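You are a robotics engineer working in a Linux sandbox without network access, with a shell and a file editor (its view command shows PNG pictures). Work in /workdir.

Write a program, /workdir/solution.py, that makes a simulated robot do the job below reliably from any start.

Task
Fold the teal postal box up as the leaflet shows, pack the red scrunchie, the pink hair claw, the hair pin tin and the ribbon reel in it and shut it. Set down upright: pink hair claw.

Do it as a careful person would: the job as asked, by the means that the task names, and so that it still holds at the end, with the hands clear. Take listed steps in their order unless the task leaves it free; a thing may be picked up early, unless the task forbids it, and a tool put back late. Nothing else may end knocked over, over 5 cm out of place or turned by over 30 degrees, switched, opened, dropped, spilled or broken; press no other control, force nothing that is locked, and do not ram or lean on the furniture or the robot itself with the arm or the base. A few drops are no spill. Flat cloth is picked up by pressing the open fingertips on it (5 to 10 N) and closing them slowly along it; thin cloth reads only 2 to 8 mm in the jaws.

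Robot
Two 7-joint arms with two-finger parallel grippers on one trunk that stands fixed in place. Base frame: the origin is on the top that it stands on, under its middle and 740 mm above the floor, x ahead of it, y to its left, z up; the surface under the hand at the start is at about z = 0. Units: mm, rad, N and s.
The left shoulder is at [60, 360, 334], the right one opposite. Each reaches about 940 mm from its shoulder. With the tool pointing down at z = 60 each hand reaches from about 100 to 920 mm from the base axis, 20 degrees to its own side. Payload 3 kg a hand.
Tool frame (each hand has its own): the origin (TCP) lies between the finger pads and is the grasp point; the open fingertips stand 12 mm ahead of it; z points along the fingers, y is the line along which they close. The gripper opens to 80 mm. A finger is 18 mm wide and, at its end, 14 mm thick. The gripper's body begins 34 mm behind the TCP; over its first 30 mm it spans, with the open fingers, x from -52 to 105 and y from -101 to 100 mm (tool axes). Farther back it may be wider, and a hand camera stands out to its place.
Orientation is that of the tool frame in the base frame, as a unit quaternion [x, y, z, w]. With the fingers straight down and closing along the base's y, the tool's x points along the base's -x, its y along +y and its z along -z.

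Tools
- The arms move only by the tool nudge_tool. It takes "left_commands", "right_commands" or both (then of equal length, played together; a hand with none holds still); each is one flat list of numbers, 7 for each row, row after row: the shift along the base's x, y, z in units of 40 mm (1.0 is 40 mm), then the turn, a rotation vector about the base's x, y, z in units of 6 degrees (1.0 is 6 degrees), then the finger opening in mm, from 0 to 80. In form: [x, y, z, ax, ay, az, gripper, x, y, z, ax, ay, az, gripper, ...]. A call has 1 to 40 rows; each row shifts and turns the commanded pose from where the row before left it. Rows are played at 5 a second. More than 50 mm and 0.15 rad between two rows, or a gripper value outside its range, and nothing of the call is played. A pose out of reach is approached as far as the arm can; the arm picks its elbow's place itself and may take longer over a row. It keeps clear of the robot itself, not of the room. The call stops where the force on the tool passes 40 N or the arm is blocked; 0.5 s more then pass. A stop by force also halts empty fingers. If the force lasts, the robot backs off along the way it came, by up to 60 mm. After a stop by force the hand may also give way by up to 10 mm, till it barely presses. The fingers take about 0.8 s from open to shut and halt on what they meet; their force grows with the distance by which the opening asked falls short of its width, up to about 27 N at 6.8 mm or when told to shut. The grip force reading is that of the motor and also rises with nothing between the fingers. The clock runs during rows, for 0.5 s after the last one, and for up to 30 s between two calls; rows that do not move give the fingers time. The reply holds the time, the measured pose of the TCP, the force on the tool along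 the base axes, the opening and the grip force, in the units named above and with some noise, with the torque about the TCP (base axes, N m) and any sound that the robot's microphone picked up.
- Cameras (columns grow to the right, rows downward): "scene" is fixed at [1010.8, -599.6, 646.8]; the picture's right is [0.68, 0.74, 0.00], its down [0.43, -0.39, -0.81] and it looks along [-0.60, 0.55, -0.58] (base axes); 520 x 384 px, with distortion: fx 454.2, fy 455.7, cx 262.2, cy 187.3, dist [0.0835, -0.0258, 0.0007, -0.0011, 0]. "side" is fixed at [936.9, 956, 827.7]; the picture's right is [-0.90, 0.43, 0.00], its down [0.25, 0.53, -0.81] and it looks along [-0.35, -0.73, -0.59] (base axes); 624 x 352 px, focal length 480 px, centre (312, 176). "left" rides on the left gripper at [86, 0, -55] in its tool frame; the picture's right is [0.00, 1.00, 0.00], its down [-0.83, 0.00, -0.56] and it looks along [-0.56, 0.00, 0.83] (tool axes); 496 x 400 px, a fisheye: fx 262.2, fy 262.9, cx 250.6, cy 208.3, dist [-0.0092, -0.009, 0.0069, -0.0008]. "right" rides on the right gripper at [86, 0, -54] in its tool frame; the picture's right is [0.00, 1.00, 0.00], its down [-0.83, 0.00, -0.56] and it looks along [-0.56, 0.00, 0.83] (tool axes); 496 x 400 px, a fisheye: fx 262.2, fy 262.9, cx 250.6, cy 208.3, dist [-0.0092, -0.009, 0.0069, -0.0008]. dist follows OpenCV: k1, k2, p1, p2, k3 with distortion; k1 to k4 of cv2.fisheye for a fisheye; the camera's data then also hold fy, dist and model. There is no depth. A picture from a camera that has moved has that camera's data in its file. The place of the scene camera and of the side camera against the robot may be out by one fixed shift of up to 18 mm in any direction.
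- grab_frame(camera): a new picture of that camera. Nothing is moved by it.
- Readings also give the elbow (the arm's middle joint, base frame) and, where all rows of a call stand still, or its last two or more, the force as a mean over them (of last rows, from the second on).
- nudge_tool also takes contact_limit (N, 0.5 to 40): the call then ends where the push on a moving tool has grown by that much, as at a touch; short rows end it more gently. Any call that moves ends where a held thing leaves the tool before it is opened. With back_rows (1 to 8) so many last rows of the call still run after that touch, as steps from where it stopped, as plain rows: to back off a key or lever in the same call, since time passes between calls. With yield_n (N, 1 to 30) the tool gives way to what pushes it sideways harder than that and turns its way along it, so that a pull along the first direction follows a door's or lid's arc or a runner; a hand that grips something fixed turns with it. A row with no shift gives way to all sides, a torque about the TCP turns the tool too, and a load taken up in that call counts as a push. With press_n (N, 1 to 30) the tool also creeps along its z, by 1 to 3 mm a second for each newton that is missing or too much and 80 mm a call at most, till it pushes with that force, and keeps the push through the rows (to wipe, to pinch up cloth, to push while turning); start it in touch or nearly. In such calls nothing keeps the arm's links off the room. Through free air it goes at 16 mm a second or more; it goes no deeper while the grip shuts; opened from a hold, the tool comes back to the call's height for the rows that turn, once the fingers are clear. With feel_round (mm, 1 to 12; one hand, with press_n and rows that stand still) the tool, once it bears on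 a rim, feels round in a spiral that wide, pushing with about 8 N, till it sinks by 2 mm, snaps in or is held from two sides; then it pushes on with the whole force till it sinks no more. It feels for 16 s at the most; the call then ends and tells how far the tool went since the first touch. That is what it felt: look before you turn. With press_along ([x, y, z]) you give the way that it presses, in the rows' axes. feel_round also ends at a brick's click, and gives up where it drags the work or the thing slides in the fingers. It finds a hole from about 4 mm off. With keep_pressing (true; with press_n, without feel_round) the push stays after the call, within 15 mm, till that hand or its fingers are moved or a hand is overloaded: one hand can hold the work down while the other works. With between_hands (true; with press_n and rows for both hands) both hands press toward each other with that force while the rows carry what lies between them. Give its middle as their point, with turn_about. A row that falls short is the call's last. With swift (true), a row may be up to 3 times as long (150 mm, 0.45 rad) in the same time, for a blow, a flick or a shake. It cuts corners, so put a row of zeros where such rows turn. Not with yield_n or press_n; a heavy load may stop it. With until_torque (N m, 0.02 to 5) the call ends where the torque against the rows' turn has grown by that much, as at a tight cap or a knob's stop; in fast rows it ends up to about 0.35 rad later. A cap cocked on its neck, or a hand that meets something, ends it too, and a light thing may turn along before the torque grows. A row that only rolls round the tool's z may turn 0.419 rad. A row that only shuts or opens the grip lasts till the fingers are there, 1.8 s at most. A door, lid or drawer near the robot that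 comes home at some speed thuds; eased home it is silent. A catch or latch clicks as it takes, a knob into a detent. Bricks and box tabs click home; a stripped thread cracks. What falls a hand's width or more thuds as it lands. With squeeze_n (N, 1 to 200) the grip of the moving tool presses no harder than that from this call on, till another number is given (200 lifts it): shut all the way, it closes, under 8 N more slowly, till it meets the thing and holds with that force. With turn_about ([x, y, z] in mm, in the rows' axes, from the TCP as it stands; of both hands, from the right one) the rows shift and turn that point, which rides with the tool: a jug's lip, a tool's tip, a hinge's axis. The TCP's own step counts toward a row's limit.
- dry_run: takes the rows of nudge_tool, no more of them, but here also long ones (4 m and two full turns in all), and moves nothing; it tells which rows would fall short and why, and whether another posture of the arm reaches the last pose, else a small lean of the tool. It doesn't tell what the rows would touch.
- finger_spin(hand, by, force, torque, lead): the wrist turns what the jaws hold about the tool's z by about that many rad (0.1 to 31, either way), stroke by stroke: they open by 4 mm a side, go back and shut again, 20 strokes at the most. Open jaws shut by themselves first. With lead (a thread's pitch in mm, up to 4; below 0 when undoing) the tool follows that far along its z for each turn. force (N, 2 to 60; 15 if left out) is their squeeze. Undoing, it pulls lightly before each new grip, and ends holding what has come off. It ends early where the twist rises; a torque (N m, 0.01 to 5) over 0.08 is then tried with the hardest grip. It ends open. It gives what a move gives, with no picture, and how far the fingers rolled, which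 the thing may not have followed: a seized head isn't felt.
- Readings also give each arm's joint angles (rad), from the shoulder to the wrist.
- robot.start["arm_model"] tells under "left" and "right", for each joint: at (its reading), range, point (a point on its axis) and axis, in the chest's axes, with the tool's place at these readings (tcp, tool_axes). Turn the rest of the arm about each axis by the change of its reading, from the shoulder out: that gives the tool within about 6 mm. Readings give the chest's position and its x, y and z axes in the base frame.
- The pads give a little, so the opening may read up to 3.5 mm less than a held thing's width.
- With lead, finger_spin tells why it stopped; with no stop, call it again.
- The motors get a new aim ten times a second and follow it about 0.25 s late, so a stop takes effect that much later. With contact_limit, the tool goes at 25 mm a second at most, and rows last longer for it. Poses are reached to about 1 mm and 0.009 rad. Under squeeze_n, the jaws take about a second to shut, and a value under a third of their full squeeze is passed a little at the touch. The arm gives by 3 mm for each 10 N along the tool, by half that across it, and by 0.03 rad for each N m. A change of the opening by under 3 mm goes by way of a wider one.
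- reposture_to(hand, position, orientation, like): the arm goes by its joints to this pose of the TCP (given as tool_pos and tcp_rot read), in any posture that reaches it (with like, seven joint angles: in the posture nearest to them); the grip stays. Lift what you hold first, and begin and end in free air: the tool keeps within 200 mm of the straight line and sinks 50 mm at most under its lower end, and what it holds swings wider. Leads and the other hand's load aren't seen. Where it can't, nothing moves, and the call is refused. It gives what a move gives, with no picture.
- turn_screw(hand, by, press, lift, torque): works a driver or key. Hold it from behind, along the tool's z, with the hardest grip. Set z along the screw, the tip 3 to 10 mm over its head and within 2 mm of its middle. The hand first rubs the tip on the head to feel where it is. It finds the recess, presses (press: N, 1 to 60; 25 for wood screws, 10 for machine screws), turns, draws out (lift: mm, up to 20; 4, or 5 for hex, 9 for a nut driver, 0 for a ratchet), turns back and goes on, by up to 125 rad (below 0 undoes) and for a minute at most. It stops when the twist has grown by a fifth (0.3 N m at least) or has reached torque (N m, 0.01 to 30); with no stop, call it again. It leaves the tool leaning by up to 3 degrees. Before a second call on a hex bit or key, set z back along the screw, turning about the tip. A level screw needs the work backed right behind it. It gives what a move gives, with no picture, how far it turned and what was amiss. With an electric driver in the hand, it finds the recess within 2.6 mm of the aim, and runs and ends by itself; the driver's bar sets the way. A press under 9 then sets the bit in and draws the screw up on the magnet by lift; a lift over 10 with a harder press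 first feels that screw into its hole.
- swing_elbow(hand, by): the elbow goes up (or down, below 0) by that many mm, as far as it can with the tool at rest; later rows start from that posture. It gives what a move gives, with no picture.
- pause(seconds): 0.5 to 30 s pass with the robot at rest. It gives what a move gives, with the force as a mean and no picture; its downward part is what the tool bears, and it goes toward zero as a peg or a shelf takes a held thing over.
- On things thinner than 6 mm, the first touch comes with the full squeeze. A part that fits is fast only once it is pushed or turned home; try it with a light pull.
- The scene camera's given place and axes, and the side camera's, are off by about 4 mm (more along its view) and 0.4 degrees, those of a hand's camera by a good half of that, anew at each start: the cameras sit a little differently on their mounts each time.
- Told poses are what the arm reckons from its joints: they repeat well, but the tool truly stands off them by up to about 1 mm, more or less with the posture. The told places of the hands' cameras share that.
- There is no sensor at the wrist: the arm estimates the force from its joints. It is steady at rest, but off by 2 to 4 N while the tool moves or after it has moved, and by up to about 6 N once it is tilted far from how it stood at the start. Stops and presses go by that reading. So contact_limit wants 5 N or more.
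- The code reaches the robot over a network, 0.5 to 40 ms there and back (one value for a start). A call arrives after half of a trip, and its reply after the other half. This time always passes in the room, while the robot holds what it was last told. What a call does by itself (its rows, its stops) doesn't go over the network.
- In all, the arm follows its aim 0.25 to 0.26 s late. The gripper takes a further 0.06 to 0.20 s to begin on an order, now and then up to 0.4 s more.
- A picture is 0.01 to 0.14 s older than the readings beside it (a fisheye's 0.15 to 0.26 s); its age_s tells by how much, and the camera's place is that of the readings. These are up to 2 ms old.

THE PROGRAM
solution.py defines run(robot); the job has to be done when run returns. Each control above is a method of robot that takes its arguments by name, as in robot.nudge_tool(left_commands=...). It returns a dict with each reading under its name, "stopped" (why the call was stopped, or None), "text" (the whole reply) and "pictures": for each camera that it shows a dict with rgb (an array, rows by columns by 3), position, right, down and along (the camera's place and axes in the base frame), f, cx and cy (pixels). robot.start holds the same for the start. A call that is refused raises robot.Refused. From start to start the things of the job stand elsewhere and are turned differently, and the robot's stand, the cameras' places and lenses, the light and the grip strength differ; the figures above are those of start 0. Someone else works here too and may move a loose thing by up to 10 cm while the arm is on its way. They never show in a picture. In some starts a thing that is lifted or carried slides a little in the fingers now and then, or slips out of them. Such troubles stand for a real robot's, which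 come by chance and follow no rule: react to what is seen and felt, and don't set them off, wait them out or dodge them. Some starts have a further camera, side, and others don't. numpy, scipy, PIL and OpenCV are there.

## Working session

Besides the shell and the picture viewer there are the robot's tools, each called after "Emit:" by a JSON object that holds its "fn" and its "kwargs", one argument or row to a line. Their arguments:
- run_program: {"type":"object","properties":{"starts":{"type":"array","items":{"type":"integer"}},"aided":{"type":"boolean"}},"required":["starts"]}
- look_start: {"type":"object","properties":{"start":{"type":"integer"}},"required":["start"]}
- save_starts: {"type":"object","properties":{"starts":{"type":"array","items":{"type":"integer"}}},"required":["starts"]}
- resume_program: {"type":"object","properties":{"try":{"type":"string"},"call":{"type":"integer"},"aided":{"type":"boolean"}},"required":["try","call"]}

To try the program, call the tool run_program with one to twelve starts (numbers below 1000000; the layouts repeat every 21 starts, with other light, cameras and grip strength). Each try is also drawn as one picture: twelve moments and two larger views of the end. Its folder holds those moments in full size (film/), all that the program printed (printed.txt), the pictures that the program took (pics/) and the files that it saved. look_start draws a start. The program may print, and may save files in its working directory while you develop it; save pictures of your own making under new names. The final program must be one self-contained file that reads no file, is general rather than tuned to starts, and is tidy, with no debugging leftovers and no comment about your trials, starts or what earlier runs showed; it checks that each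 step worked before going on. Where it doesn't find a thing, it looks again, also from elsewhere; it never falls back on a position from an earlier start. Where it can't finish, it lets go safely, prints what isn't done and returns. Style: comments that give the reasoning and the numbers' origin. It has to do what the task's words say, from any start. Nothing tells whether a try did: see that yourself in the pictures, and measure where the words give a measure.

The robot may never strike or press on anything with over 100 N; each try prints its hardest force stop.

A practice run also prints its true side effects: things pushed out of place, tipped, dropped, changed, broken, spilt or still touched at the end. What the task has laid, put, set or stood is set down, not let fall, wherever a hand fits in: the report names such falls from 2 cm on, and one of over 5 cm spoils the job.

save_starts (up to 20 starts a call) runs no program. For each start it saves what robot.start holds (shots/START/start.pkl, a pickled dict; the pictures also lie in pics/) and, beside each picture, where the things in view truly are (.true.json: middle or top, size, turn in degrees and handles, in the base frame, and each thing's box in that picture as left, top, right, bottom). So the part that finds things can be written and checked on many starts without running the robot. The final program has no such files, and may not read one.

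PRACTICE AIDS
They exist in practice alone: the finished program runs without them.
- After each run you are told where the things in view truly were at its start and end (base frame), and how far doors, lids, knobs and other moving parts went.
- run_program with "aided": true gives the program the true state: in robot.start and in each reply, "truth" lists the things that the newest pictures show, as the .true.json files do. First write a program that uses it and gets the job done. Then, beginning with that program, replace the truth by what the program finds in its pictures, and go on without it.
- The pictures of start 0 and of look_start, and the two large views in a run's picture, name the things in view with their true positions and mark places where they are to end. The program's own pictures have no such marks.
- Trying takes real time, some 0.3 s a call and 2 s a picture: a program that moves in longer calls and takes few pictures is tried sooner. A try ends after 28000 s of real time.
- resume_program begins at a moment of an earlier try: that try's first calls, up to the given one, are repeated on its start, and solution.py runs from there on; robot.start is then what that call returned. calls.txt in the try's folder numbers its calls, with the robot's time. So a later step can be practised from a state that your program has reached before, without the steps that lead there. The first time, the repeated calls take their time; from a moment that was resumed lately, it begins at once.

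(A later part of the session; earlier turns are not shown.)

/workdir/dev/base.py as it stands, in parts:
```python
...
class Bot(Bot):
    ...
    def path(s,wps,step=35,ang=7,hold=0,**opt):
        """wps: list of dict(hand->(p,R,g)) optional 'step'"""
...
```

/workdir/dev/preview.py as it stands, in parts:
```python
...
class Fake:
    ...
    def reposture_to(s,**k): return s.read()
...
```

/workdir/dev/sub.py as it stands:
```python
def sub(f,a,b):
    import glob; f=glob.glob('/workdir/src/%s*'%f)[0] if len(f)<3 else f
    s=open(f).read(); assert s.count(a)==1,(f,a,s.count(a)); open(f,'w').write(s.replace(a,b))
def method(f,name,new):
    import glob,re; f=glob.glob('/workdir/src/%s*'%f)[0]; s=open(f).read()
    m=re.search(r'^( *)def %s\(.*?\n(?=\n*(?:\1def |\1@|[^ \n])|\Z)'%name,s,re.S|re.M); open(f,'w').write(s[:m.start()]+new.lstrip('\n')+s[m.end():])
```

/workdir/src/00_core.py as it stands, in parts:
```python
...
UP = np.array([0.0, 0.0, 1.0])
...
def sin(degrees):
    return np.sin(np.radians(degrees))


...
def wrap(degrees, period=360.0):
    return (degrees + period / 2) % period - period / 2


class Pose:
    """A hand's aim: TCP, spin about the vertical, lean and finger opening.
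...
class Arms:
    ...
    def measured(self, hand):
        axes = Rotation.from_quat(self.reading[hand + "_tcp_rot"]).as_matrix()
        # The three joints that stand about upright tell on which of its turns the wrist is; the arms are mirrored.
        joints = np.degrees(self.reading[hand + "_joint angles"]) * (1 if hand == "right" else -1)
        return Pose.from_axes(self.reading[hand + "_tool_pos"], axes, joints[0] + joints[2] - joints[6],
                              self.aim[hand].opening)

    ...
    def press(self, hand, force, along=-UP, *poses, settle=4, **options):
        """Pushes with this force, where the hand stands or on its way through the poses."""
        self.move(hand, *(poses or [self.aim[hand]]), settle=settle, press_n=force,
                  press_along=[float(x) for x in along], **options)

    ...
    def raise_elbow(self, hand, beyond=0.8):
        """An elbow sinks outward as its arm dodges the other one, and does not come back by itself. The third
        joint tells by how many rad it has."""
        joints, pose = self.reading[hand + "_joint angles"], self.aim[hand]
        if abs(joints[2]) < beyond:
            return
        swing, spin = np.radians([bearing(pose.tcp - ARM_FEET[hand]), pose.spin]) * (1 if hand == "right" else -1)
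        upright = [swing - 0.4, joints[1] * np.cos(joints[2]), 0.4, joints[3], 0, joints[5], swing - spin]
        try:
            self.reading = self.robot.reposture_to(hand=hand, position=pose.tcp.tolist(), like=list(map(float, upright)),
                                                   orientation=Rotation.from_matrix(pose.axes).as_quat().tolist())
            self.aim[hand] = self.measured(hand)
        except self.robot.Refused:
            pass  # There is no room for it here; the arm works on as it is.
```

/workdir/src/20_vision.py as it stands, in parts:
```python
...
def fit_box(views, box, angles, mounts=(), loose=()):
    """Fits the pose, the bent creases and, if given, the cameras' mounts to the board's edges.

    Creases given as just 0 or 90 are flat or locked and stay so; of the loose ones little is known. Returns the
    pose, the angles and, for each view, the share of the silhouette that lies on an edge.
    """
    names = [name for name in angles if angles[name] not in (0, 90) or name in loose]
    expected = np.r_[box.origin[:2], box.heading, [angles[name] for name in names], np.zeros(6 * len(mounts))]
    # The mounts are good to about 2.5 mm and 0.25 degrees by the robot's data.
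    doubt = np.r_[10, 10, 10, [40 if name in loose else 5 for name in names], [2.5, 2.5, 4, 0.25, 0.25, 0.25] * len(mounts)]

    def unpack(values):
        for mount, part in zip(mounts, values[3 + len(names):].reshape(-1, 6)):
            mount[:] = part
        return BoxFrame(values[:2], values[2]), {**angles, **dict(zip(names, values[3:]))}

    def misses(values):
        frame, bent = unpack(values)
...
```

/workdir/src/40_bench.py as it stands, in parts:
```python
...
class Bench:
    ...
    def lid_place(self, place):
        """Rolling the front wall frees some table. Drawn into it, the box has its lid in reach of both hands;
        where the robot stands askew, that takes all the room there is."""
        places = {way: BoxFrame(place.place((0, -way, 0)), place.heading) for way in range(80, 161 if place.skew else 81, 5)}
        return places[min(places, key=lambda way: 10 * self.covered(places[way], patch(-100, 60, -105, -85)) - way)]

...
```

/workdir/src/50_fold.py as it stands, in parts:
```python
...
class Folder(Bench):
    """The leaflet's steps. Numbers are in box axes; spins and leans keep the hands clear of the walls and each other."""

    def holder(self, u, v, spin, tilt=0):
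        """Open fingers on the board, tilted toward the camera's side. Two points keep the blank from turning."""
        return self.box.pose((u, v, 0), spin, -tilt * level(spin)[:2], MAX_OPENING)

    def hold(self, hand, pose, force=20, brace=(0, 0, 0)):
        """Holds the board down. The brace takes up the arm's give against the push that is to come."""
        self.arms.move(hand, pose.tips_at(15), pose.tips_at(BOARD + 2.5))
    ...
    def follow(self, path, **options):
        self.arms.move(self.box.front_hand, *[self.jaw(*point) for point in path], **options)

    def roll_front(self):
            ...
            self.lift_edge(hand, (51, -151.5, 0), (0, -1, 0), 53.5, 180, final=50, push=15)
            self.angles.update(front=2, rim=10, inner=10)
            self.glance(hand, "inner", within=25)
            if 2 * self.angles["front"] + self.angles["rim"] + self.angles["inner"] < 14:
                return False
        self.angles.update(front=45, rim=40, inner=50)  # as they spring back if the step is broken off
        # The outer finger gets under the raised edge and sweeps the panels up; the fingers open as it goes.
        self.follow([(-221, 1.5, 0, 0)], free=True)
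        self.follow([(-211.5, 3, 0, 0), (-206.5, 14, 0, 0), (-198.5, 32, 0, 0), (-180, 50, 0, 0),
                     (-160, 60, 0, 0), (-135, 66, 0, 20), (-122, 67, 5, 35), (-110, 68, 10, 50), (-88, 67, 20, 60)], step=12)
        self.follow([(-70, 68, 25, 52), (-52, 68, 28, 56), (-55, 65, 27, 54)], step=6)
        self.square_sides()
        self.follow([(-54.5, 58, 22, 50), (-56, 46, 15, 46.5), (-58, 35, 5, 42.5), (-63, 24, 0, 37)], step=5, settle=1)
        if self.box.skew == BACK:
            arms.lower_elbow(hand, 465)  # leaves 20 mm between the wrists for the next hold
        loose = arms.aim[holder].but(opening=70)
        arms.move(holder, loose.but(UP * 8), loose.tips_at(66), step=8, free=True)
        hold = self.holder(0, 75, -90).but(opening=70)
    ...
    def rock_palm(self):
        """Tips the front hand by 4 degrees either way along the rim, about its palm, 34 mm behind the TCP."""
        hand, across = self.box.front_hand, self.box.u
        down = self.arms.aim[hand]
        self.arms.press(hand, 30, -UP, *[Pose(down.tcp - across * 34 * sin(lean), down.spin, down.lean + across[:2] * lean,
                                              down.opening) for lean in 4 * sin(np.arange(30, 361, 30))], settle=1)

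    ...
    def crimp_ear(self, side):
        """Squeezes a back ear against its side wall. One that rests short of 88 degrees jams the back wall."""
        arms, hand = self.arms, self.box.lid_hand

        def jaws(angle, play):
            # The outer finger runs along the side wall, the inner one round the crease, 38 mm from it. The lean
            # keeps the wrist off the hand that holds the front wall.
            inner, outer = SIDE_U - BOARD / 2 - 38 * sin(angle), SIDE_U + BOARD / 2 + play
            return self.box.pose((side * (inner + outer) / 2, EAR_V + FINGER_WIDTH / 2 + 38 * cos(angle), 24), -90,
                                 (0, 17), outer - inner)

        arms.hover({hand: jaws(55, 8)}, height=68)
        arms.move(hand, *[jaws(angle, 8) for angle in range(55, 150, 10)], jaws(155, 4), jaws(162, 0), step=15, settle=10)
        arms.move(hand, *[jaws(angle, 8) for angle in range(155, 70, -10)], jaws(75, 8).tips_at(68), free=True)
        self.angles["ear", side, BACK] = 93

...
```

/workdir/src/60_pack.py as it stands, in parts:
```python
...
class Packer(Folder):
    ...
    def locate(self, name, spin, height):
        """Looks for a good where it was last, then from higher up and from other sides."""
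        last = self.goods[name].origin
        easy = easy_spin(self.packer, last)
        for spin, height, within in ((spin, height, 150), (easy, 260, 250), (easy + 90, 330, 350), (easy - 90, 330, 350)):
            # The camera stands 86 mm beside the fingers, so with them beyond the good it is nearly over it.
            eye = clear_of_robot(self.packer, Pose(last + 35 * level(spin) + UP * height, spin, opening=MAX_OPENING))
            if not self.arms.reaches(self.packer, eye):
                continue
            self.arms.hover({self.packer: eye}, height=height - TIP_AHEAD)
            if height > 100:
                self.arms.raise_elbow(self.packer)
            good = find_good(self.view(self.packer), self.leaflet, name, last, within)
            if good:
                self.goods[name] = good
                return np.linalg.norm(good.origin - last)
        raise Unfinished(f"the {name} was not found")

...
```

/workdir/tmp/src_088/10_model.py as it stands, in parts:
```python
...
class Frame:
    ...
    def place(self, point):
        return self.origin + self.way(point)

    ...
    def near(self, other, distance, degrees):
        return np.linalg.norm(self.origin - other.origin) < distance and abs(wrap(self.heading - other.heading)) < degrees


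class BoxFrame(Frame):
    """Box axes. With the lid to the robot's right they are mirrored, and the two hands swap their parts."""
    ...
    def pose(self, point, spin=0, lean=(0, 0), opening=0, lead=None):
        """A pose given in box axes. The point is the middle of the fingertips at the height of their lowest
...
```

```bash
cd /workdir && python3 - <<'E'
import sys,re; sys.path.insert(0,'dev')
from sub import *
sub('00','''        try:
            self.reading = self.robot.reposture_to(hand=hand, position=pose.tcp.tolist(), like=list(map(float, upright)),
                                                   orientation=Rotation.from_matrix(pose.axes).as_quat().tolist())
            self.aim[hand] = self.measured(hand)
        except self.robot.Refused:
            pass  # There is no room for it here; the arm works on as it is.''','''        with suppress(self.robot.Refused):  # where there is no room for it, the arm works on as it is
            self.reading = self.robot.reposture_to(hand=hand, position=pose.tcp.tolist(),
                                                   orientation=Rotation.from_matrix(pose.axes).as_quat().tolist(),
                                                   like=[float(angle) for angle in upright])
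            self.aim[hand] = self.measured(hand)''')
sub('10','''        return np.linalg.norm(self.origin - other.origin) < distance and abs(wrap(self.heading - other.heading)) < degrees''','''        return (np.linalg.norm(self.origin - other.origin) < distance
                and abs(wrap(self.heading - other.heading)) < degrees)''')
sub('20','''for name in names], [2.5, 2.5, 4''','''for name in names],
                  [2.5, 2.5, 4''')
sub('40','''        places = {way: BoxFrame(place.place((0, -way, 0)), place.heading) for way in range(80, 161 if place.skew else 81, 5)}''','''        ways = range(80, 161, 5) if place.skew else [80]
        places = {way: BoxFrame(place.place((0, -way, 0)), place.heading) for way in ways}''')
sub('50','''The leaflet's steps. Numbers are in box axes; spins and leans keep the hands clear of the walls and each other.''','''The leaflet's steps, in box axes. Spins and leans keep the hands clear of the walls and of each other.''')
sub('50','''        self.follow([(-211.5, 3, 0, 0), (-206.5, 14, 0, 0), (-198.5, 32, 0, 0), (-180, 50, 0, 0),
                     (-160, 60, 0, 0), (-135,''','''        self.follow([(-211.5, 3, 0, 0), (-206.5, 14, 0, 0), (-198.5, 32, 0, 0), (-180, 50, 0, 0), (-160, 60, 0, 0),
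                     (-135,''')
sub('50','''        self.arms.press(hand, 30, -UP, *[Pose(down.tcp - across * 34 * sin(lean), down.spin, down.lean + across[:2] * lean,
                                              down.opening) for lean in 4 * sin(np.arange(30, 361, 30))], settle=1)''','''        poses = [Pose(down.tcp - across * 34 * sin(lean), down.spin, down.lean + across[:2] * lean, down.opening)
                 for lean in 4 * sin(np.arange(30, 361, 30))]
        self.arms.press(hand, 30, -UP, *poses, settle=1)''')
sub('50','''jaws(155, 4), jaws(162, 0), step=15, settle=10)''','''jaws(155, 4), jaws(162, 0),
                  step=15, settle=10)''')
sub('60','''        for spin, height, within in ((spin, height, 150), (easy, 260, 250), (easy + 90, 330, 350), (easy - 90, 330, 350)):''','''        looks = (spin, height, 150), (easy, 260, 250), (easy + 90, 330, 350), (easy - 90, 330, 350)
        for spin, height, within in looks:''')
E
awk 'length>120{print FILENAME": "FNR}' src/*.py; cat src/20_vision.py src/30_goods.py
```

```text
def sample(image, pixels):
    """The image at these (column, row) points, 0 outside it."""
    return ndimage.map_coordinates(image, [pixels[..., 1], pixels[..., 0]], order=1)


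class View:
    """A picture of a hand's fisheye camera.

    mount is the camera's error on its bracket: a shift (mm) and a turn (degrees) in its own axes. All views of a
    hand share the one array, so calibrating it corrects the earlier ones too.
    """

    def __init__(self, picture, mount):
        self.picture, self.mount = picture, mount
        self.rgb = cv2.GaussianBlur(picture["rgb"].astype(np.float32), (0, 0), 0.7)
        self.focal = np.array([picture["f"], picture["fy"]])
        self.centre = np.array([picture["cx"], picture["cy"]])
        self.angle = np.linspace(0, 1.4, 500)
        self.radius = self.angle * np.polyval([*picture["dist"][::-1], 1], self.angle ** 2)
        red, green, blue = np.moveaxis(self.rgb, 2, 0)
        # Colours are taken as shares of the brightness, which frees them of exposure and shadows; the 20 damps
        # the grain in dark parts. The board is then near 0.45, grey things near 0 and the table near -0.2.
        self.brightness = self.rgb.max(2) + 20
        self.teal = (green - red) / self.brightness
        self.board = (self.teal > 0.17) & (np.abs(blue - green) < 0.6 * (green - red))
        # Wood is a warm colour; asking for green well above blue leaves out the red and pink goods.
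        self.wood = ((red - blue) / self.brightness > 0.17) & (3 * (green - blue) > red - blue) & (red >= green)

    def camera(self):
        axes = np.column_stack([self.picture[key] for key in ("right", "down", "along")])
        return (self.picture["position"] + axes @ self.mount[:3],
                axes @ Rotation.from_rotvec(self.mount[3:], degrees=True).as_matrix())

    def project(self, points):
        position, axes = self.camera()
        local = (points - position) @ axes
        off_axis = np.linalg.norm(local[..., :2], axis=-1, keepdims=True) + 1e-9
        radius = np.interp(np.arctan2(off_axis, local[..., 2:]), self.angle, self.radius)
        return self.centre + self.focal * local[..., :2] * radius / off_axis

    def on_level(self, pixels, z):
        """Where the rays of these pixels meet the level z."""
        position, axes = self.camera()
        flat = (np.asarray(pixels, float) - self.centre) / self.focal
        radius = np.linalg.norm(flat, axis=-1, keepdims=True) + 1e-9
        angle = np.interp(radius, self.radius, self.angle)
        rays = np.concatenate([flat / radius * np.sin(angle), np.cos(angle)], -1) @ axes.T
        return position + rays * (z - position[2]) / np.minimum(rays[..., 2:], -1e-3)

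    def silhouette(self, outlines):
        mask = np.zeros(self.board.shape, np.uint8)
        for outline in outlines:
            cv2.fillPoly(mask, [np.round(self.project(outline) * 16).astype(np.int32)], 1, shift=4)
        return mask.astype(np.float32)

    def evidence(self):
        """1 where the board shows, -1 where the table does, 0 where something may hide either."""
        return self.board.astype(np.float32) - self.wood


CELL = 5.0
GRID = np.stack(np.meshgrid(np.arange(-400, 1300, CELL), np.arange(-1100, 1100, CELL), [0.0], indexing="ij"),
                -1)[:, :, 0]


def cells(points):
    """Points of the table as (column, row) in maps that are laid out like GRID."""
    return ((np.asarray(points)[..., :2] - GRID[0, 0, :2]) / CELL)[..., ::-1]


def search_box(views, angles, headings, guess=None):
    """The pose, to a cell, in which the box covers the most board and the least table."""
    seen = np.clip(sum(sample(view.evidence(), view.project(GRID)) for view in views), -1, 1)
    half, best = int(400 / CELL), (-np.inf, None)
    for heading in headings:
        frame = Frame(guess.origin if guess else (0, 0), heading)
        stencil = np.zeros((2 * half + 1,) * 2, np.float32)
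        for outline, _ in folded(angles):
            # What stands up hides the table beyond it, as seen from the camera.
            cast = views[0].on_level(views[0].project(frame.place(outline)), 0) if guess else frame.place(outline)
            cv2.fillPoly(stencil, [np.round(cells(cast) - cells(frame.origin) + half).astype(np.int32)], 1)
        _, score, _, (column, row) = cv2.minMaxLoc(cv2.matchTemplate(seen, stencil, cv2.TM_CCORR))
        if score > best[0]:
            best = (score, BoxFrame(GRID[row + half, column + half], heading))
    return best[1]


def search_angle(view, box, angles, name, choices):
    """The crease angle that fits the picture best. Folded over its own board, a panel no longer changes the
    silhouette, so near ties go to the angle that was expected."""
    evidence = view.evidence()

    def score(angle):
        mask = view.silhouette([box.place(outline) for outline, _ in folded({**angles, name: angle})])
        return (mask * evidence).sum() - abs(angle - angles[name])

    return float(max(choices, key=score))


def match_edges(view, box, angles, reach):
    """Pairs points of the box's silhouette with the board's edge in the picture, within reach pixels across it.

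    Returns their indices, the face of the board (1 or -1) that the camera sees there, the outward normals,
    the edge's pixels, and how many of the points were not hidden by a hand.
    """
    shapes = folded(angles)
    rings = [view.project(box.place(outline)) for outline, _ in shapes]
    mask = view.silhouette([box.place(outline) for outline, _ in shapes])
    pixels = np.vstack(rings)
    normals = np.vstack([np.roll(ring, -1, 0) - np.roll(ring, 1, 0) for ring in rings])[:, ::-1] * (1, -1)
    normals /= np.linalg.norm(normals, axis=1, keepdims=True) + 1e-9
    inward = sample(mask, pixels - 2 * normals) - sample(mask, pixels + 2 * normals)
    normals *= np.sign(inward)[:, None]
    # The slits between panels are too narrow to give a clean edge.
    clear = sample(mask, pixels + 4 * normals) + sample(mask, pixels + 7 * normals) == 0
    inside = ((pixels > 8) & (pixels < np.array(mask.shape[::-1]) - 8)).all(1)
    index = np.flatnonzero((np.abs(inward) > 0.8) & clear & inside)
    to_face = np.vstack([view.project(box.place(outline + normal * BOARD / 2)) for outline, normal in shapes]) - pixels
    eye = box.local(view.camera()[0])
    faces = np.sign(np.concatenate([(eye - outline) @ normal for outline, normal in shapes]))[index, None]
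    pixels, normals = pixels[index] + faces * to_face[index], normals[index]

    steps = np.arange(-reach - 3, reach + 3.1, 0.5)
    lines = pixels[:, None] + steps[:, None] * normals[:, None]
    board = sample(view.board.astype(np.float32), lines)
    colour = sample(view.teal * view.brightness, lines)
    drop = colour[:, :-2] - colour[:, 2:]
    before, top, after = drop[:, 3:-5], drop[:, 4:-4], drop[:, 5:-3]
    # An edge is a steepest drop in colour with board 2.5 pixels before it and none as far after it.
    edge = (top > np.maximum(before, 2)) & (top >= after) & (board[:, :-10] > 0.5) & (board[:, 10:] < 0.5)
    offsets = np.where(edge, steps[5:-5] + 0.25 * (after - before) / np.maximum(2 * top - before - after, 1e-6), 1e3)
    offset, found = offsets[np.arange(len(index)), np.abs(offsets).argmin(1)], edge.any(1)
    shown = found | (sample(np.abs(view.evidence()), pixels[:, None] + [[-7], [-4]] * normals[:, None]).min(1) > 0.5)
    return index[found], faces[found], normals[found], (pixels + offset[:, None] * normals)[found], shown.sum()


def fit_box(views, box, angles, mounts=(), loose=()):
    """Fits the pose, the bent creases and, if given, the cameras' mounts to the board's edges.

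    Creases given as just 0 or 90 are flat or locked and stay so; of the loose ones little is known. Returns the
    pose, the angles and, for each view, the share of the silhouette that lies on an edge.
    """
    names = [name for name in angles if angles[name] not in (0, 90) or name in loose]
    expected = np.r_[box.origin[:2], box.heading, [angles[name] for name in names], np.zeros(6 * len(mounts))]
    # The mounts are good to about 2.5 mm and 0.25 degrees by the robot's data.
    doubt = np.r_[10, 10, 10, [40 if name in loose else 5 for name in names],
                  [2.5, 2.5, 4, 0.25, 0.25, 0.25] * len(mounts)]

    def unpack(values):
        for mount, part in zip(mounts, values[3 + len(names):].reshape(-1, 6)):
            mount[:] = part
        return BoxFrame(values[:2], values[2]), {**angles, **dict(zip(names, values[3:]))}

    def misses(values):
        frame, bent = unpack(values)
        shapes = folded(bent)
        middle = np.vstack([outline for outline, _ in shapes])
        across = np.vstack([np.tile(normal * BOARD / 2, (len(outline), 1)) for outline, normal in shapes])
        return [((view.project(frame.place(middle[index] + faces * across[index])) - edge) * normals).sum(1)
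                for view, (index, faces, normals, edge, _) in zip(views, matches)]

    values = expected.copy()
    for reach in (24, 16, 10, 6, 4, 3, 2, 2):
        matches = [match_edges(view, *unpack(values), reach) for view in views]
        miss = np.concatenate(misses(values))
        slopes = np.column_stack([np.concatenate(misses(values + 0.01 * e)) - miss for e in np.eye(len(values))]) / 0.01
        change = np.zeros(len(values))
        for _ in range(6):
            # Neighbouring points err together, so each counts for little; far misses are other edges.
            weight = 0.3 / (1 + ((miss + slopes @ change) / (0.3 * reach)) ** 2) ** 2
            change = -np.linalg.solve(slopes.T * weight @ slopes + np.diag(doubt ** -2),
                                      slopes.T * weight @ miss + (values - expected) / doubt ** 2)
        values += change
    # On an edge means within 1.5 pixels of it or, from close by, within as many as 1.3 mm make.
    shares = [(np.abs(miss) < max(1.5, 1.3 * view.focal[0] / view.camera()[0][2])).sum() / max(match[-1], 60)
              for view, miss, match in zip(views, misses(values), matches)]
    return (*unpack(values), shares)


# The leaflet's stand: 420 mm wide and 193 deep; its face rises at 60 degrees from the front foot (v = -96.5) to the
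# top edge. Its ten drawings are the landmarks, given across the face and up its slope.
LEAFLET_HALF = np.array([210.0, 96.5])
LEAFLET_TOP = np.array([0.0, 56.5, 265.0])
DRAWINGS = np.array([(across, -96.5 + up * cos(60), up * sin(60)) for across, up in (
    (-157, 220), (-51, 230), (52, 232), (151, 239), (-155, 138), (-53, 140), (57, 140), (152, 145),
    (-102, 52), (102, 52))])


def find_leaflet(views):
    """The leaflet's frame, from the teal spots that lie as its drawings do, or None."""
    spots, seen_in = [], []
    for number, view in enumerate(views):
        # The pale drawings differ little from the paper, whose tint follows the light: try three thresholds.
        for threshold in (0.03, 0.08, 0.14):
            mask = cv2.morphologyEx((view.teal > threshold).astype(np.uint8), cv2.MORPH_OPEN, np.ones((3, 3)))
            _, _, stats, middles = cv2.connectedComponentsWithStats(mask)
            for middle in middles[(stats[:, 4] > 60) & (stats[:, 4] < 6000)]:
                spots.append([complex(*view.on_level(middle, z)[:2]) for z in DRAWINGS[:, 2]])
                seen_in.append(number)
    if not spots:
        return None
    spots, seen_in = np.array(spots), np.array(seen_in)
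    marks = DRAWINGS[:, 0] + 1j * DRAWINGS[:, 1]
    best = (0, None)
    for heading in range(0, 360, 3):
        # Each pairing of a spot with a drawing votes for a centre; a drawing has one vote in each view.
        votes = spots - marks * np.exp(1j * np.radians(heading))
        near = np.abs(votes - votes[:, 4:].reshape(-1, 1, 1)) < 13
        count = sum(near[:, seen_in == number].any(1).sum(1) for number in set(seen_in))
        if count.max() > best[0]:
            best = (count.max(), near[count.argmax()])
    if best[1].any(0).sum() < 6:
        return None
    seen, known = spots[best[1]], marks[np.nonzero(best[1])[1]]
    heading = np.angle(np.vdot(known - known.mean(), seen - seen.mean()))
    centre = seen.mean() - known.mean() * np.exp(1j * heading)
    return Frame((centre.real, centre.imag), np.degrees(heading))


def behind_leaflet(leaflet, eye, points):
    """Which of these points the leaflet's face hides from the eye."""
    eye, normal = leaflet.local(eye), np.array([0, -sin(60), cos(60)])
    rays = leaflet.local(points) - eye
    share = (LEAFLET_TOP - eye) @ normal / (rays @ normal)
    met = eye + share[..., None] * rays
    return (share > 0) & (share < 1) & (np.abs(met[..., 0]) < LEAFLET_HALF[0]) & (met[..., 2] < LEAFLET_TOP[2])


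SCRUNCHIE, CLAW, TIN, REEL = "red scrunchie", "pink hair claw", "hair pin tin", "ribbon reel"
# For each good: the height over the table of the part that is looked for (its middle, or the top of tin and reel),
# and its width between the fingers.
GOODS = {REEL: (25, 46), TIN: (23, 46), SCRUNCHIE: (15, 60), CLAW: (20, 24)}
FINE = 1.5


def ring(inner, outer):
    """A stencil of the points between two radii, in cells of FINE mm."""
    steps = FINE * np.arange(-int(outer / FINE), int(outer / FINE) + 1)
    radius = np.hypot(steps, steps[:, None])
    return ((radius >= inner) & (radius <= outer)).astype(np.uint8)


def mean_over(image, stencil):
    return cv2.filter2D(image.astype(np.float32), -1, stencil / stencil.sum())


def likeness(name, rgb):
    """For a picture redrawn as from straight above: how well the good fits each point (about 1 where it lies),
    and which points may belong to it."""
    red, green, blue = colour = np.log(rgb + 10)
    if name == REEL:
        # A white flange, 46 mm across, round a 13 mm hole that is darker by a third or more.
        white = rgb.min(0) + 10
        return 3 * (1 - cv2.dilate(rgb.max(0) + 10, ring(0, 3)) / cv2.erode(white, ring(12, 16))), None
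    if name == TIN:
        # A dull olive label, 40 mm across; nearly all round it, what lies beyond is brighter or more teal.
        def around(radius):
            return np.array([np.roll(colour, np.round(radius / FINE * level(angle)[:2]).astype(int), (1, 2))
                             for angle in range(0, 360, 20)])

        olive = (2 * green > red + blue + 0.05) & (np.abs(red - green + 0.03) < 0.2)
        rise = around(25) - around(17)
        contrast = np.maximum(rise.max(1), 0.6 * (rise[:, 1] - rise[:, 0]))
        return 3 * np.sort(contrast, 0)[3] * mean_over(olive, ring(0, 18)), None
    scarlet = (red - green > 0.8) & (blue > green)
    if name == SCRUNCHIE:
        return 1.3 * (mean_over(scarlet, ring(0, 30)) - mean_over(scarlet, ring(36, 44))), scarlet
    # The scrunchie's gloss and its blurred rim are pink too.
    gloss = cv2.dilate((mean_over(scarlet, ring(0, 12)) > 0.45).astype(np.uint8), ring(0, 8))
    pink = (red - green > 0.25) & (blue - green > 0.07) & (red > blue) & (gloss == 0)
    return 2 * (mean_over(pink, ring(0, 24)) - mean_over(pink, ring(36, 44))), pink


def find_good(view, leaflet, name, near, within):
    """The good's frame, if it shows within that distance of a point. The claw's heading is that of its hinge."""
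    steps = np.arange(-within - 45, within + 45, FINE)
    ground = np.stack(np.meshgrid(near[0] + steps, near[1] + steps, [GOODS[name][0]]), -1)[:, :, 0]
    pixels = view.project(ground)
    score, mask = likeness(name, np.array([sample(view.rgb[..., i], pixels) for i in range(3)]))
    # The figures on the leaflet look like the reel's hole. Of two likely spots, the nearer is the likelier.
    distance = np.hypot(steps, steps[:, None])
    score[(distance > within) | behind_leaflet(leaflet, view.camera()[0], ground)] = 0
    if score.max() < 0.5:
        return None
    best = np.where(score >= 0.5, score - distance / 400, -np.inf).argmax()
    apart = np.linalg.norm(ground - ground.reshape(-1, 3)[best], axis=-1)
    if mask is None:
        return Frame(ground[(apart < 8) & (score > 0.7 * score.flat[best])].mean(0), 0)
    shape = cv2.moments(cv2.convexHull(ground[mask & (apart < 42)][:, :2].astype(np.float32)))
    return Frame((shape["m10"] / shape["m00"], shape["m01"] / shape["m00"]),
                 bearing((shape["mu20"] - shape["mu02"], 2 * shape["mu11"])) / 2)


def find_goods(views, leaflet):
    """Rough places of all goods, or None. Red things lie on the floor too, so the scrunchie counts only with two
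    of the others near it; one that is not seen will be looked for from there."""
    best = {}
    for view in views:
        scrunchie = find_good(view, leaflet, SCRUNCHIE, view.camera()[0], 520)
        if scrunchie:
            seen = {name: find_good(view, leaflet, name, scrunchie.origin, 200) for name in GOODS}
            best = max(best, {name: frame for name, frame in seen.items() if frame}, key=len)
    return {name: best.get(name, best[SCRUNCHIE]) for name in GOODS} if len(best) > 2 else None
```

```bash
cd /workdir && cat src/[0-8]*.py > solution.py && python3 -m py_compile solution.py && wc -l solution.py && python3 -m pyflakes solution.py; grep -n "leaflet_way" solution.py; grep -n "truth" solution.py
```

```text
1641 solution.py
702:def leaflet_way(start, goal):
941:                arms.move(hand, *[grip(frame, -15, 0, 10) for frame in leaflet_way(start, goal)], carrying=True)
1572:        way = leaflet_way(self.leaflet, home)[::2]
python3.13: No module named pyflakes
```

Emit:
{"fn": "run_program", "kwargs": {
  "starts": [210,211,212,213,214,215,216,217,218,219,220]
}}

```text
start 210: the program ran to its end; ended at 851 s after 391 calls; force stops 0; side effects: none; picture: runs/107_start210/film.png
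truly, at the start (base frame, mm): teal postal box middle [460.0, 44.0, 2.0], turned -23.0 degrees; red scrunchie middle [477.0, -258.0, 14.0], its own corners [[499.0, -275.0, 14.0], [497.0, -239.0, 13.0], [453.0, -241.0, 13.0], [454.0, -274.0, 14.0]], 71% lying open; teal postal box inside top [461.0, 46.0, 3.0], turned -23.0 degrees; pink hair claw middle [476.0, -340.0, 19.0], turned 90.0 degrees; hair pin tin middle [386.0, -340.0, 14.0], turned 90.0 degrees; ribbon reel middle [387.0, -258.0, 15.0], turned 90.0 degrees; teal postal box right side middle [567.0, -2.0, 2.0], turned to 0.0 degrees (shut 90.0, open 0.0); order tray middle [431.0, -299.0, 6.0], turned 90.0 degrees; teal postal box right front ear middle [518.0, -114.0, 2.0], turned to -0.0 degrees (shut 90.0, open 0.0); teal postal box right back ear middle [614.0, 109.0, 2.0], turned to 0.0 degrees (shut 90.0, open 0.0); teal postal box front wall middle [412.0, -67.0, 2.0], turned to -0.0 degrees (shut 90.0, open 0.0); teal postal box back wall middle [508.0, 156.0, 2.0], turned to -0.0 degrees (shut 90.0, open 0.0); teal postal box wall top middle [401.0, -93.0, 2.0], turned to -0.0 degrees (shut 90.0, open 0.0); teal postal box right lid wing middle [653.0, 223.0, 2.0], turned to 0.0 degrees (shut 90.0, open 0.0); teal postal box inner wall middle [390.0, -118.0, 2.0], turned to 0.0 degrees (shut 90.0, open 0.0); teal postal box lid middle [554.0, 262.0, 2.0], turned to 0.0 degrees (shut 90.0, open 0.0)
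truly, at the end (base frame, mm): teal postal box middle [524.0, -44.0, 2.0], turned 4.0 degrees; red scrunchie middle [566.0, -85.0, 12.0], its own corners [[586.0, -66.0, 13.0], [550.0, -62.0, 12.0], [545.0, -106.0, 12.0], [579.0, -111.0, 12.0]], 70% lying open; teal postal box inside top [524.0, -42.0, 3.0], turned 4.0 degrees; pink hair claw middle [493.0, -87.0, 18.0], turned 48.0 degrees; hair pin tin middle [489.0, -13.0, 13.0], turned 179.0 degrees; ribbon reel middle [560.0, -7.0, 14.0], turned 78.0 degrees; teal postal box lid middle [524.0, -37.0, 47.0], turned to 93.8 degrees (shut 90.0, open 0.0); teal postal box wall top middle [530.0, -137.0, 51.0], turned to 89.8 degrees (shut 90.0, open 0.0); teal postal box left lid wing middle [439.0, -45.0, 28.0], turned to 95.2 degrees (shut 90.0, open 0.0); teal postal box right lid wing middle [610.0, -34.0, 28.0], turned to 93.3 degrees (shut 90.0, open 0.0); teal postal box inner wall middle [530.0, -133.0, 26.0], turned to 89.4 degrees (shut 90.0, open 0.0); teal postal box lid flap middle [530.0, -129.0, 24.0], turned to 86.0 degrees (shut 90.0, open 0.0); teal postal box left side middle [433.0, -50.0, 26.0], turned to 90.5 degrees (shut 90.0, open 0.0); teal postal box right side middle [616.0, -38.0, 26.0], turned to 89.7 degrees (shut 90.0, open 0.0); teal postal box front wall middle [530.0, -140.0, 26.0], turned to 89.4 degrees (shut 90.0, open 0.0); teal postal box back wall middle [518.0, 53.0, 26.0], turned to 88.1 degrees (shut 90.0, open 0.0)
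truly, parts that move: teal postal box right side turns from 90 (shut) to 0 (open) degrees: 0 at the start, 0 to 139.4 on the way, 89.7 at the end; teal postal box right front ear turns from 90 (shut) to 0 (open) degrees: -0 at the start, -10.1 to 147.1 on the way, 89.6 at the end; teal postal box right back ear turns from 90 (shut) to 0 (open) degrees: 0 at the start, -10.1 to 162.6 on the way, 93.1 at the end; teal postal box front wall turns from 90 (shut) to 0 (open) degrees: -0 at the start, -0.1 to 90.5 on the way, 89.4 at the end; teal postal box back wall turns from 90 (shut) to 0 (open) degrees: -0 at the start, -0.8 to 88.1 on the way, 88.1 at the end; teal postal box wall top turns from 90 (shut) to 0 (open) degrees: -0 at the start, -0.3 to 97.8 on the way, 89.8 at the end; teal postal box right lid wing turns from 90 (shut) to 0 (open) degrees: 0 at the start, 0 to 156.5 on the way, 93.3 at the end; teal postal box inner wall turns from 90 (shut) to 0 (open) degrees: 0 at the start, 0 to 106.8 on the way, 89.4 at the end
The box is folded, packed and shut.

start 211: the program ran to its end; ended at 829 s after 389 calls; force stops 1, the hardest at 40 N; side effects: none; picture: runs/107_start211/film.png
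truly, at the start (base frame, mm): teal postal box middle [465.0, 89.0, 2.0], turned -25.0 degrees; red scrunchie middle [494.0, -219.0, 14.0], its own corners [[517.0, -236.0, 14.0], [514.0, -199.0, 13.0], [471.0, -201.0, 13.0], [471.0, -235.0, 14.0]], 71% lying open; teal postal box inside top [466.0, 90.0, 3.0], turned -25.0 degrees; pink hair claw middle [494.0, -301.0, 19.0], turned 89.0 degrees; hair pin tin middle [404.0, -300.0, 14.0], turned 89.0 degrees; ribbon reel middle [404.0, -218.0, 15.0], turned 89.0 degrees; teal postal box right side middle [571.0, 40.0, 2.0], turned to 0.0 degrees (shut 90.0, open 0.0); teal postal box right front ear middle [519.0, -71.0, 2.0], turned to -0.0 degrees (shut 90.0, open 0.0); teal postal box right back ear middle [621.0, 149.0, 2.0], turned to 0.0 degrees (shut 90.0, open 0.0); teal postal box front wall middle [414.0, -21.0, 2.0], turned to -0.0 degrees (shut 90.0, open 0.0); teal postal box wall top middle [402.0, -47.0, 2.0], turned to -0.0 degrees (shut 90.0, open 0.0); teal postal box back wall middle [516.0, 199.0, 2.0], turned to -0.0 degrees (shut 90.0, open 0.0); teal postal box inner wall middle [391.0, -71.0, 2.0], turned to 0.0 degrees (shut 90.0, open 0.0); teal postal box left side middle [360.0, 138.0, 2.0], turned to 0.0 degrees (shut 90.0, open 0.0); teal postal box right lid wing middle [663.0, 262.0, 2.0], turned to 0.0 degrees (shut 90.0, open 0.0); order tray middle [449.0, -260.0, 6.0], turned 89.0 degrees
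truly, at the end (base frame, mm): teal postal box middle [510.0, -9.0, 2.0], turned 2.0 degrees; red scrunchie middle [549.0, -47.0, 12.0], its own corners [[570.0, -30.0, 13.0], [534.0, -23.0, 12.0], [526.0, -66.0, 12.0], [559.0, -74.0, 12.0]], 70% lying open; teal postal box inside top [510.0, -7.0, 3.0], turned 2.0 degrees; pink hair claw middle [477.0, -48.0, 18.0], turned 47.0 degrees; hair pin tin middle [472.0, 25.0, 13.0], turned 176.0 degrees; ribbon reel middle [547.0, 30.0, 14.0], turned 72.0 degrees; teal postal box lid middle [510.0, -2.0, 47.0], turned to 94.2 degrees (shut 90.0, open 0.0); teal postal box wall top middle [513.0, -102.0, 51.0], turned to 90.2 degrees (shut 90.0, open 0.0); teal postal box left lid wing middle [424.0, -7.0, 28.0], turned to 93.4 degrees (shut 90.0, open 0.0); teal postal box inner wall middle [513.0, -98.0, 26.0], turned to 89.0 degrees (shut 90.0, open 0.0); teal postal box right lid wing middle [596.0, -1.0, 28.0], turned to 92.7 degrees (shut 90.0, open 0.0); teal postal box lid flap middle [513.0, -94.0, 24.0], turned to 85.6 degrees (shut 90.0, open 0.0); teal postal box left side middle [419.0, -12.0, 26.0], turned to 90.9 degrees (shut 90.0, open 0.0); teal postal box front wall middle [514.0, -105.0, 26.0], turned to 89.4 degrees (shut 90.0, open 0.0); teal postal box right side middle [602.0, -5.0, 26.0], turned to 89.6 degrees (shut 90.0, open 0.0); teal postal box back wall middle [507.0, 89.0, 26.0], turned to 87.8 degrees (shut 90.0, open 0.0)
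truly, parts that move: teal postal box right side turns from 90 (shut) to 0 (open) degrees: 0 at the start, 0 to 141.7 on the way, 89.6 at the end; teal postal box right front ear turns from 90 (shut) to 0 (open) degrees: -0 at the start, -14.9 to 147.6 on the way, 89.6 at the end; teal postal box right back ear turns from 90 (shut) to 0 (open) degrees: 0 at the start, -14.9 to 161.7 on the way, 91.9 at the end; teal postal box front wall turns from 90 (shut) to 0 (open) degrees: -0 at the start, -0.1 to 90.6 on the way, 89.4 at the end; teal postal box wall top turns from 90 (shut) to 0 (open) degrees: -0 at the start, -0.3 to 98.5 on the way, 90.2 at the end; teal postal box back wall turns from 90 (shut) to 0 (open) degrees: -0 at the start, -1.1 to 87.8 on the way, 87.8 at the end; teal postal box inner wall turns from 90 (shut) to 0 (open) degrees: 0 at the start, 0 to 109 on the way, 89 at the end; teal postal box left side turns from 90 (shut) to 0 (open) degrees: 0 at the start, 0 to 138.8 on the way, 90.9 at the end
The box is folded, packed and shut.

start 212: the program ran to its end; ended at 960 s after 464 calls; force stops 0; side effects: none; picture: runs/107_start212/film.png
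truly, at the start (base frame, mm): teal postal box middle [70.0, -178.0, 2.0], turned 177.0 degrees; red scrunchie middle [102.0, 140.0, 14.0], its own corners [[78.0, 154.0, 14.0], [85.0, 118.0, 13.0], [128.0, 125.0, 13.0], [123.0, 159.0, 14.0]], 71% lying open; teal postal box inside top [70.0, -179.0, 3.0], turned 177.0 degrees; pink hair claw middle [93.0, 221.0, 19.0], turned -83.0 degrees; hair pin tin middle [182.0, 232.0, 14.0], turned -83.0 degrees; ribbon reel middle [192.0, 150.0, 15.0], turned -83.0 degrees; box leaflet middle [470.0, -99.0, 133.0], turned -98.0 degrees
truly, at the end (base frame, mm): teal postal box middle [233.0, -28.0, 2.0], turned -179.0 degrees; teal postal box inside top [233.0, -30.0, 3.0], turned -179.0 degrees; pink hair claw middle [196.0, 11.0, 18.0], turned -44.0 degrees; hair pin tin middle [264.0, 10.0, 13.0], turned -167.0 degrees; ribbon reel middle [270.0, -59.0, 14.0], turned -77.0 degrees; box leaflet middle [469.0, -98.0, 133.0], turned -98.0 degrees
truly, parts that move: teal postal box left front ear turns from 90 (shut) to 0 (open) degrees: -0 at the start, -14.9 to 147.3 on the way, 89.6 at the end; teal postal box left side turns from 90 (shut) to 0 (open) degrees: 0 at the start, -0.1 to 141.7 on the way, 90 at the end; teal postal box left back ear turns from 90 (shut) to 0 (open) degrees: 0 at the start, -14.9 to 161.5 on the way, 91.5 at the end; teal postal box back wall turns from 90 (shut) to 0 (open) degrees: -0 at the start, -0.7 to 87.9 on the way, 87.8 at the end; teal postal box front wall turns from 90 (shut) to 0 (open) degrees: -0 at the start, -0.2 to 90.5 on the way, 89.4 at the end; teal postal box wall top turns from 90 (shut) to 0 (open) degrees: -0 at the start, -0.3 to 93.3 on the way, 89.2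 at the end; teal postal box inner wall turns from 90 (shut) to 0 (open) degrees: 0 at the start, 0 to 109.3 on the way, 89.9 at the end; teal postal box right side turns from 90 (shut) to 0 (open) degrees: -0 at the start, -0 to 138 on the way, 89.7 at the end
The box is folded, packed and shut.

start 213: the program ran to its end; ended at 839 s after 395 calls; force stops 1, the hardest at 40 N; side effects: none; picture: runs/107_start213/film.png
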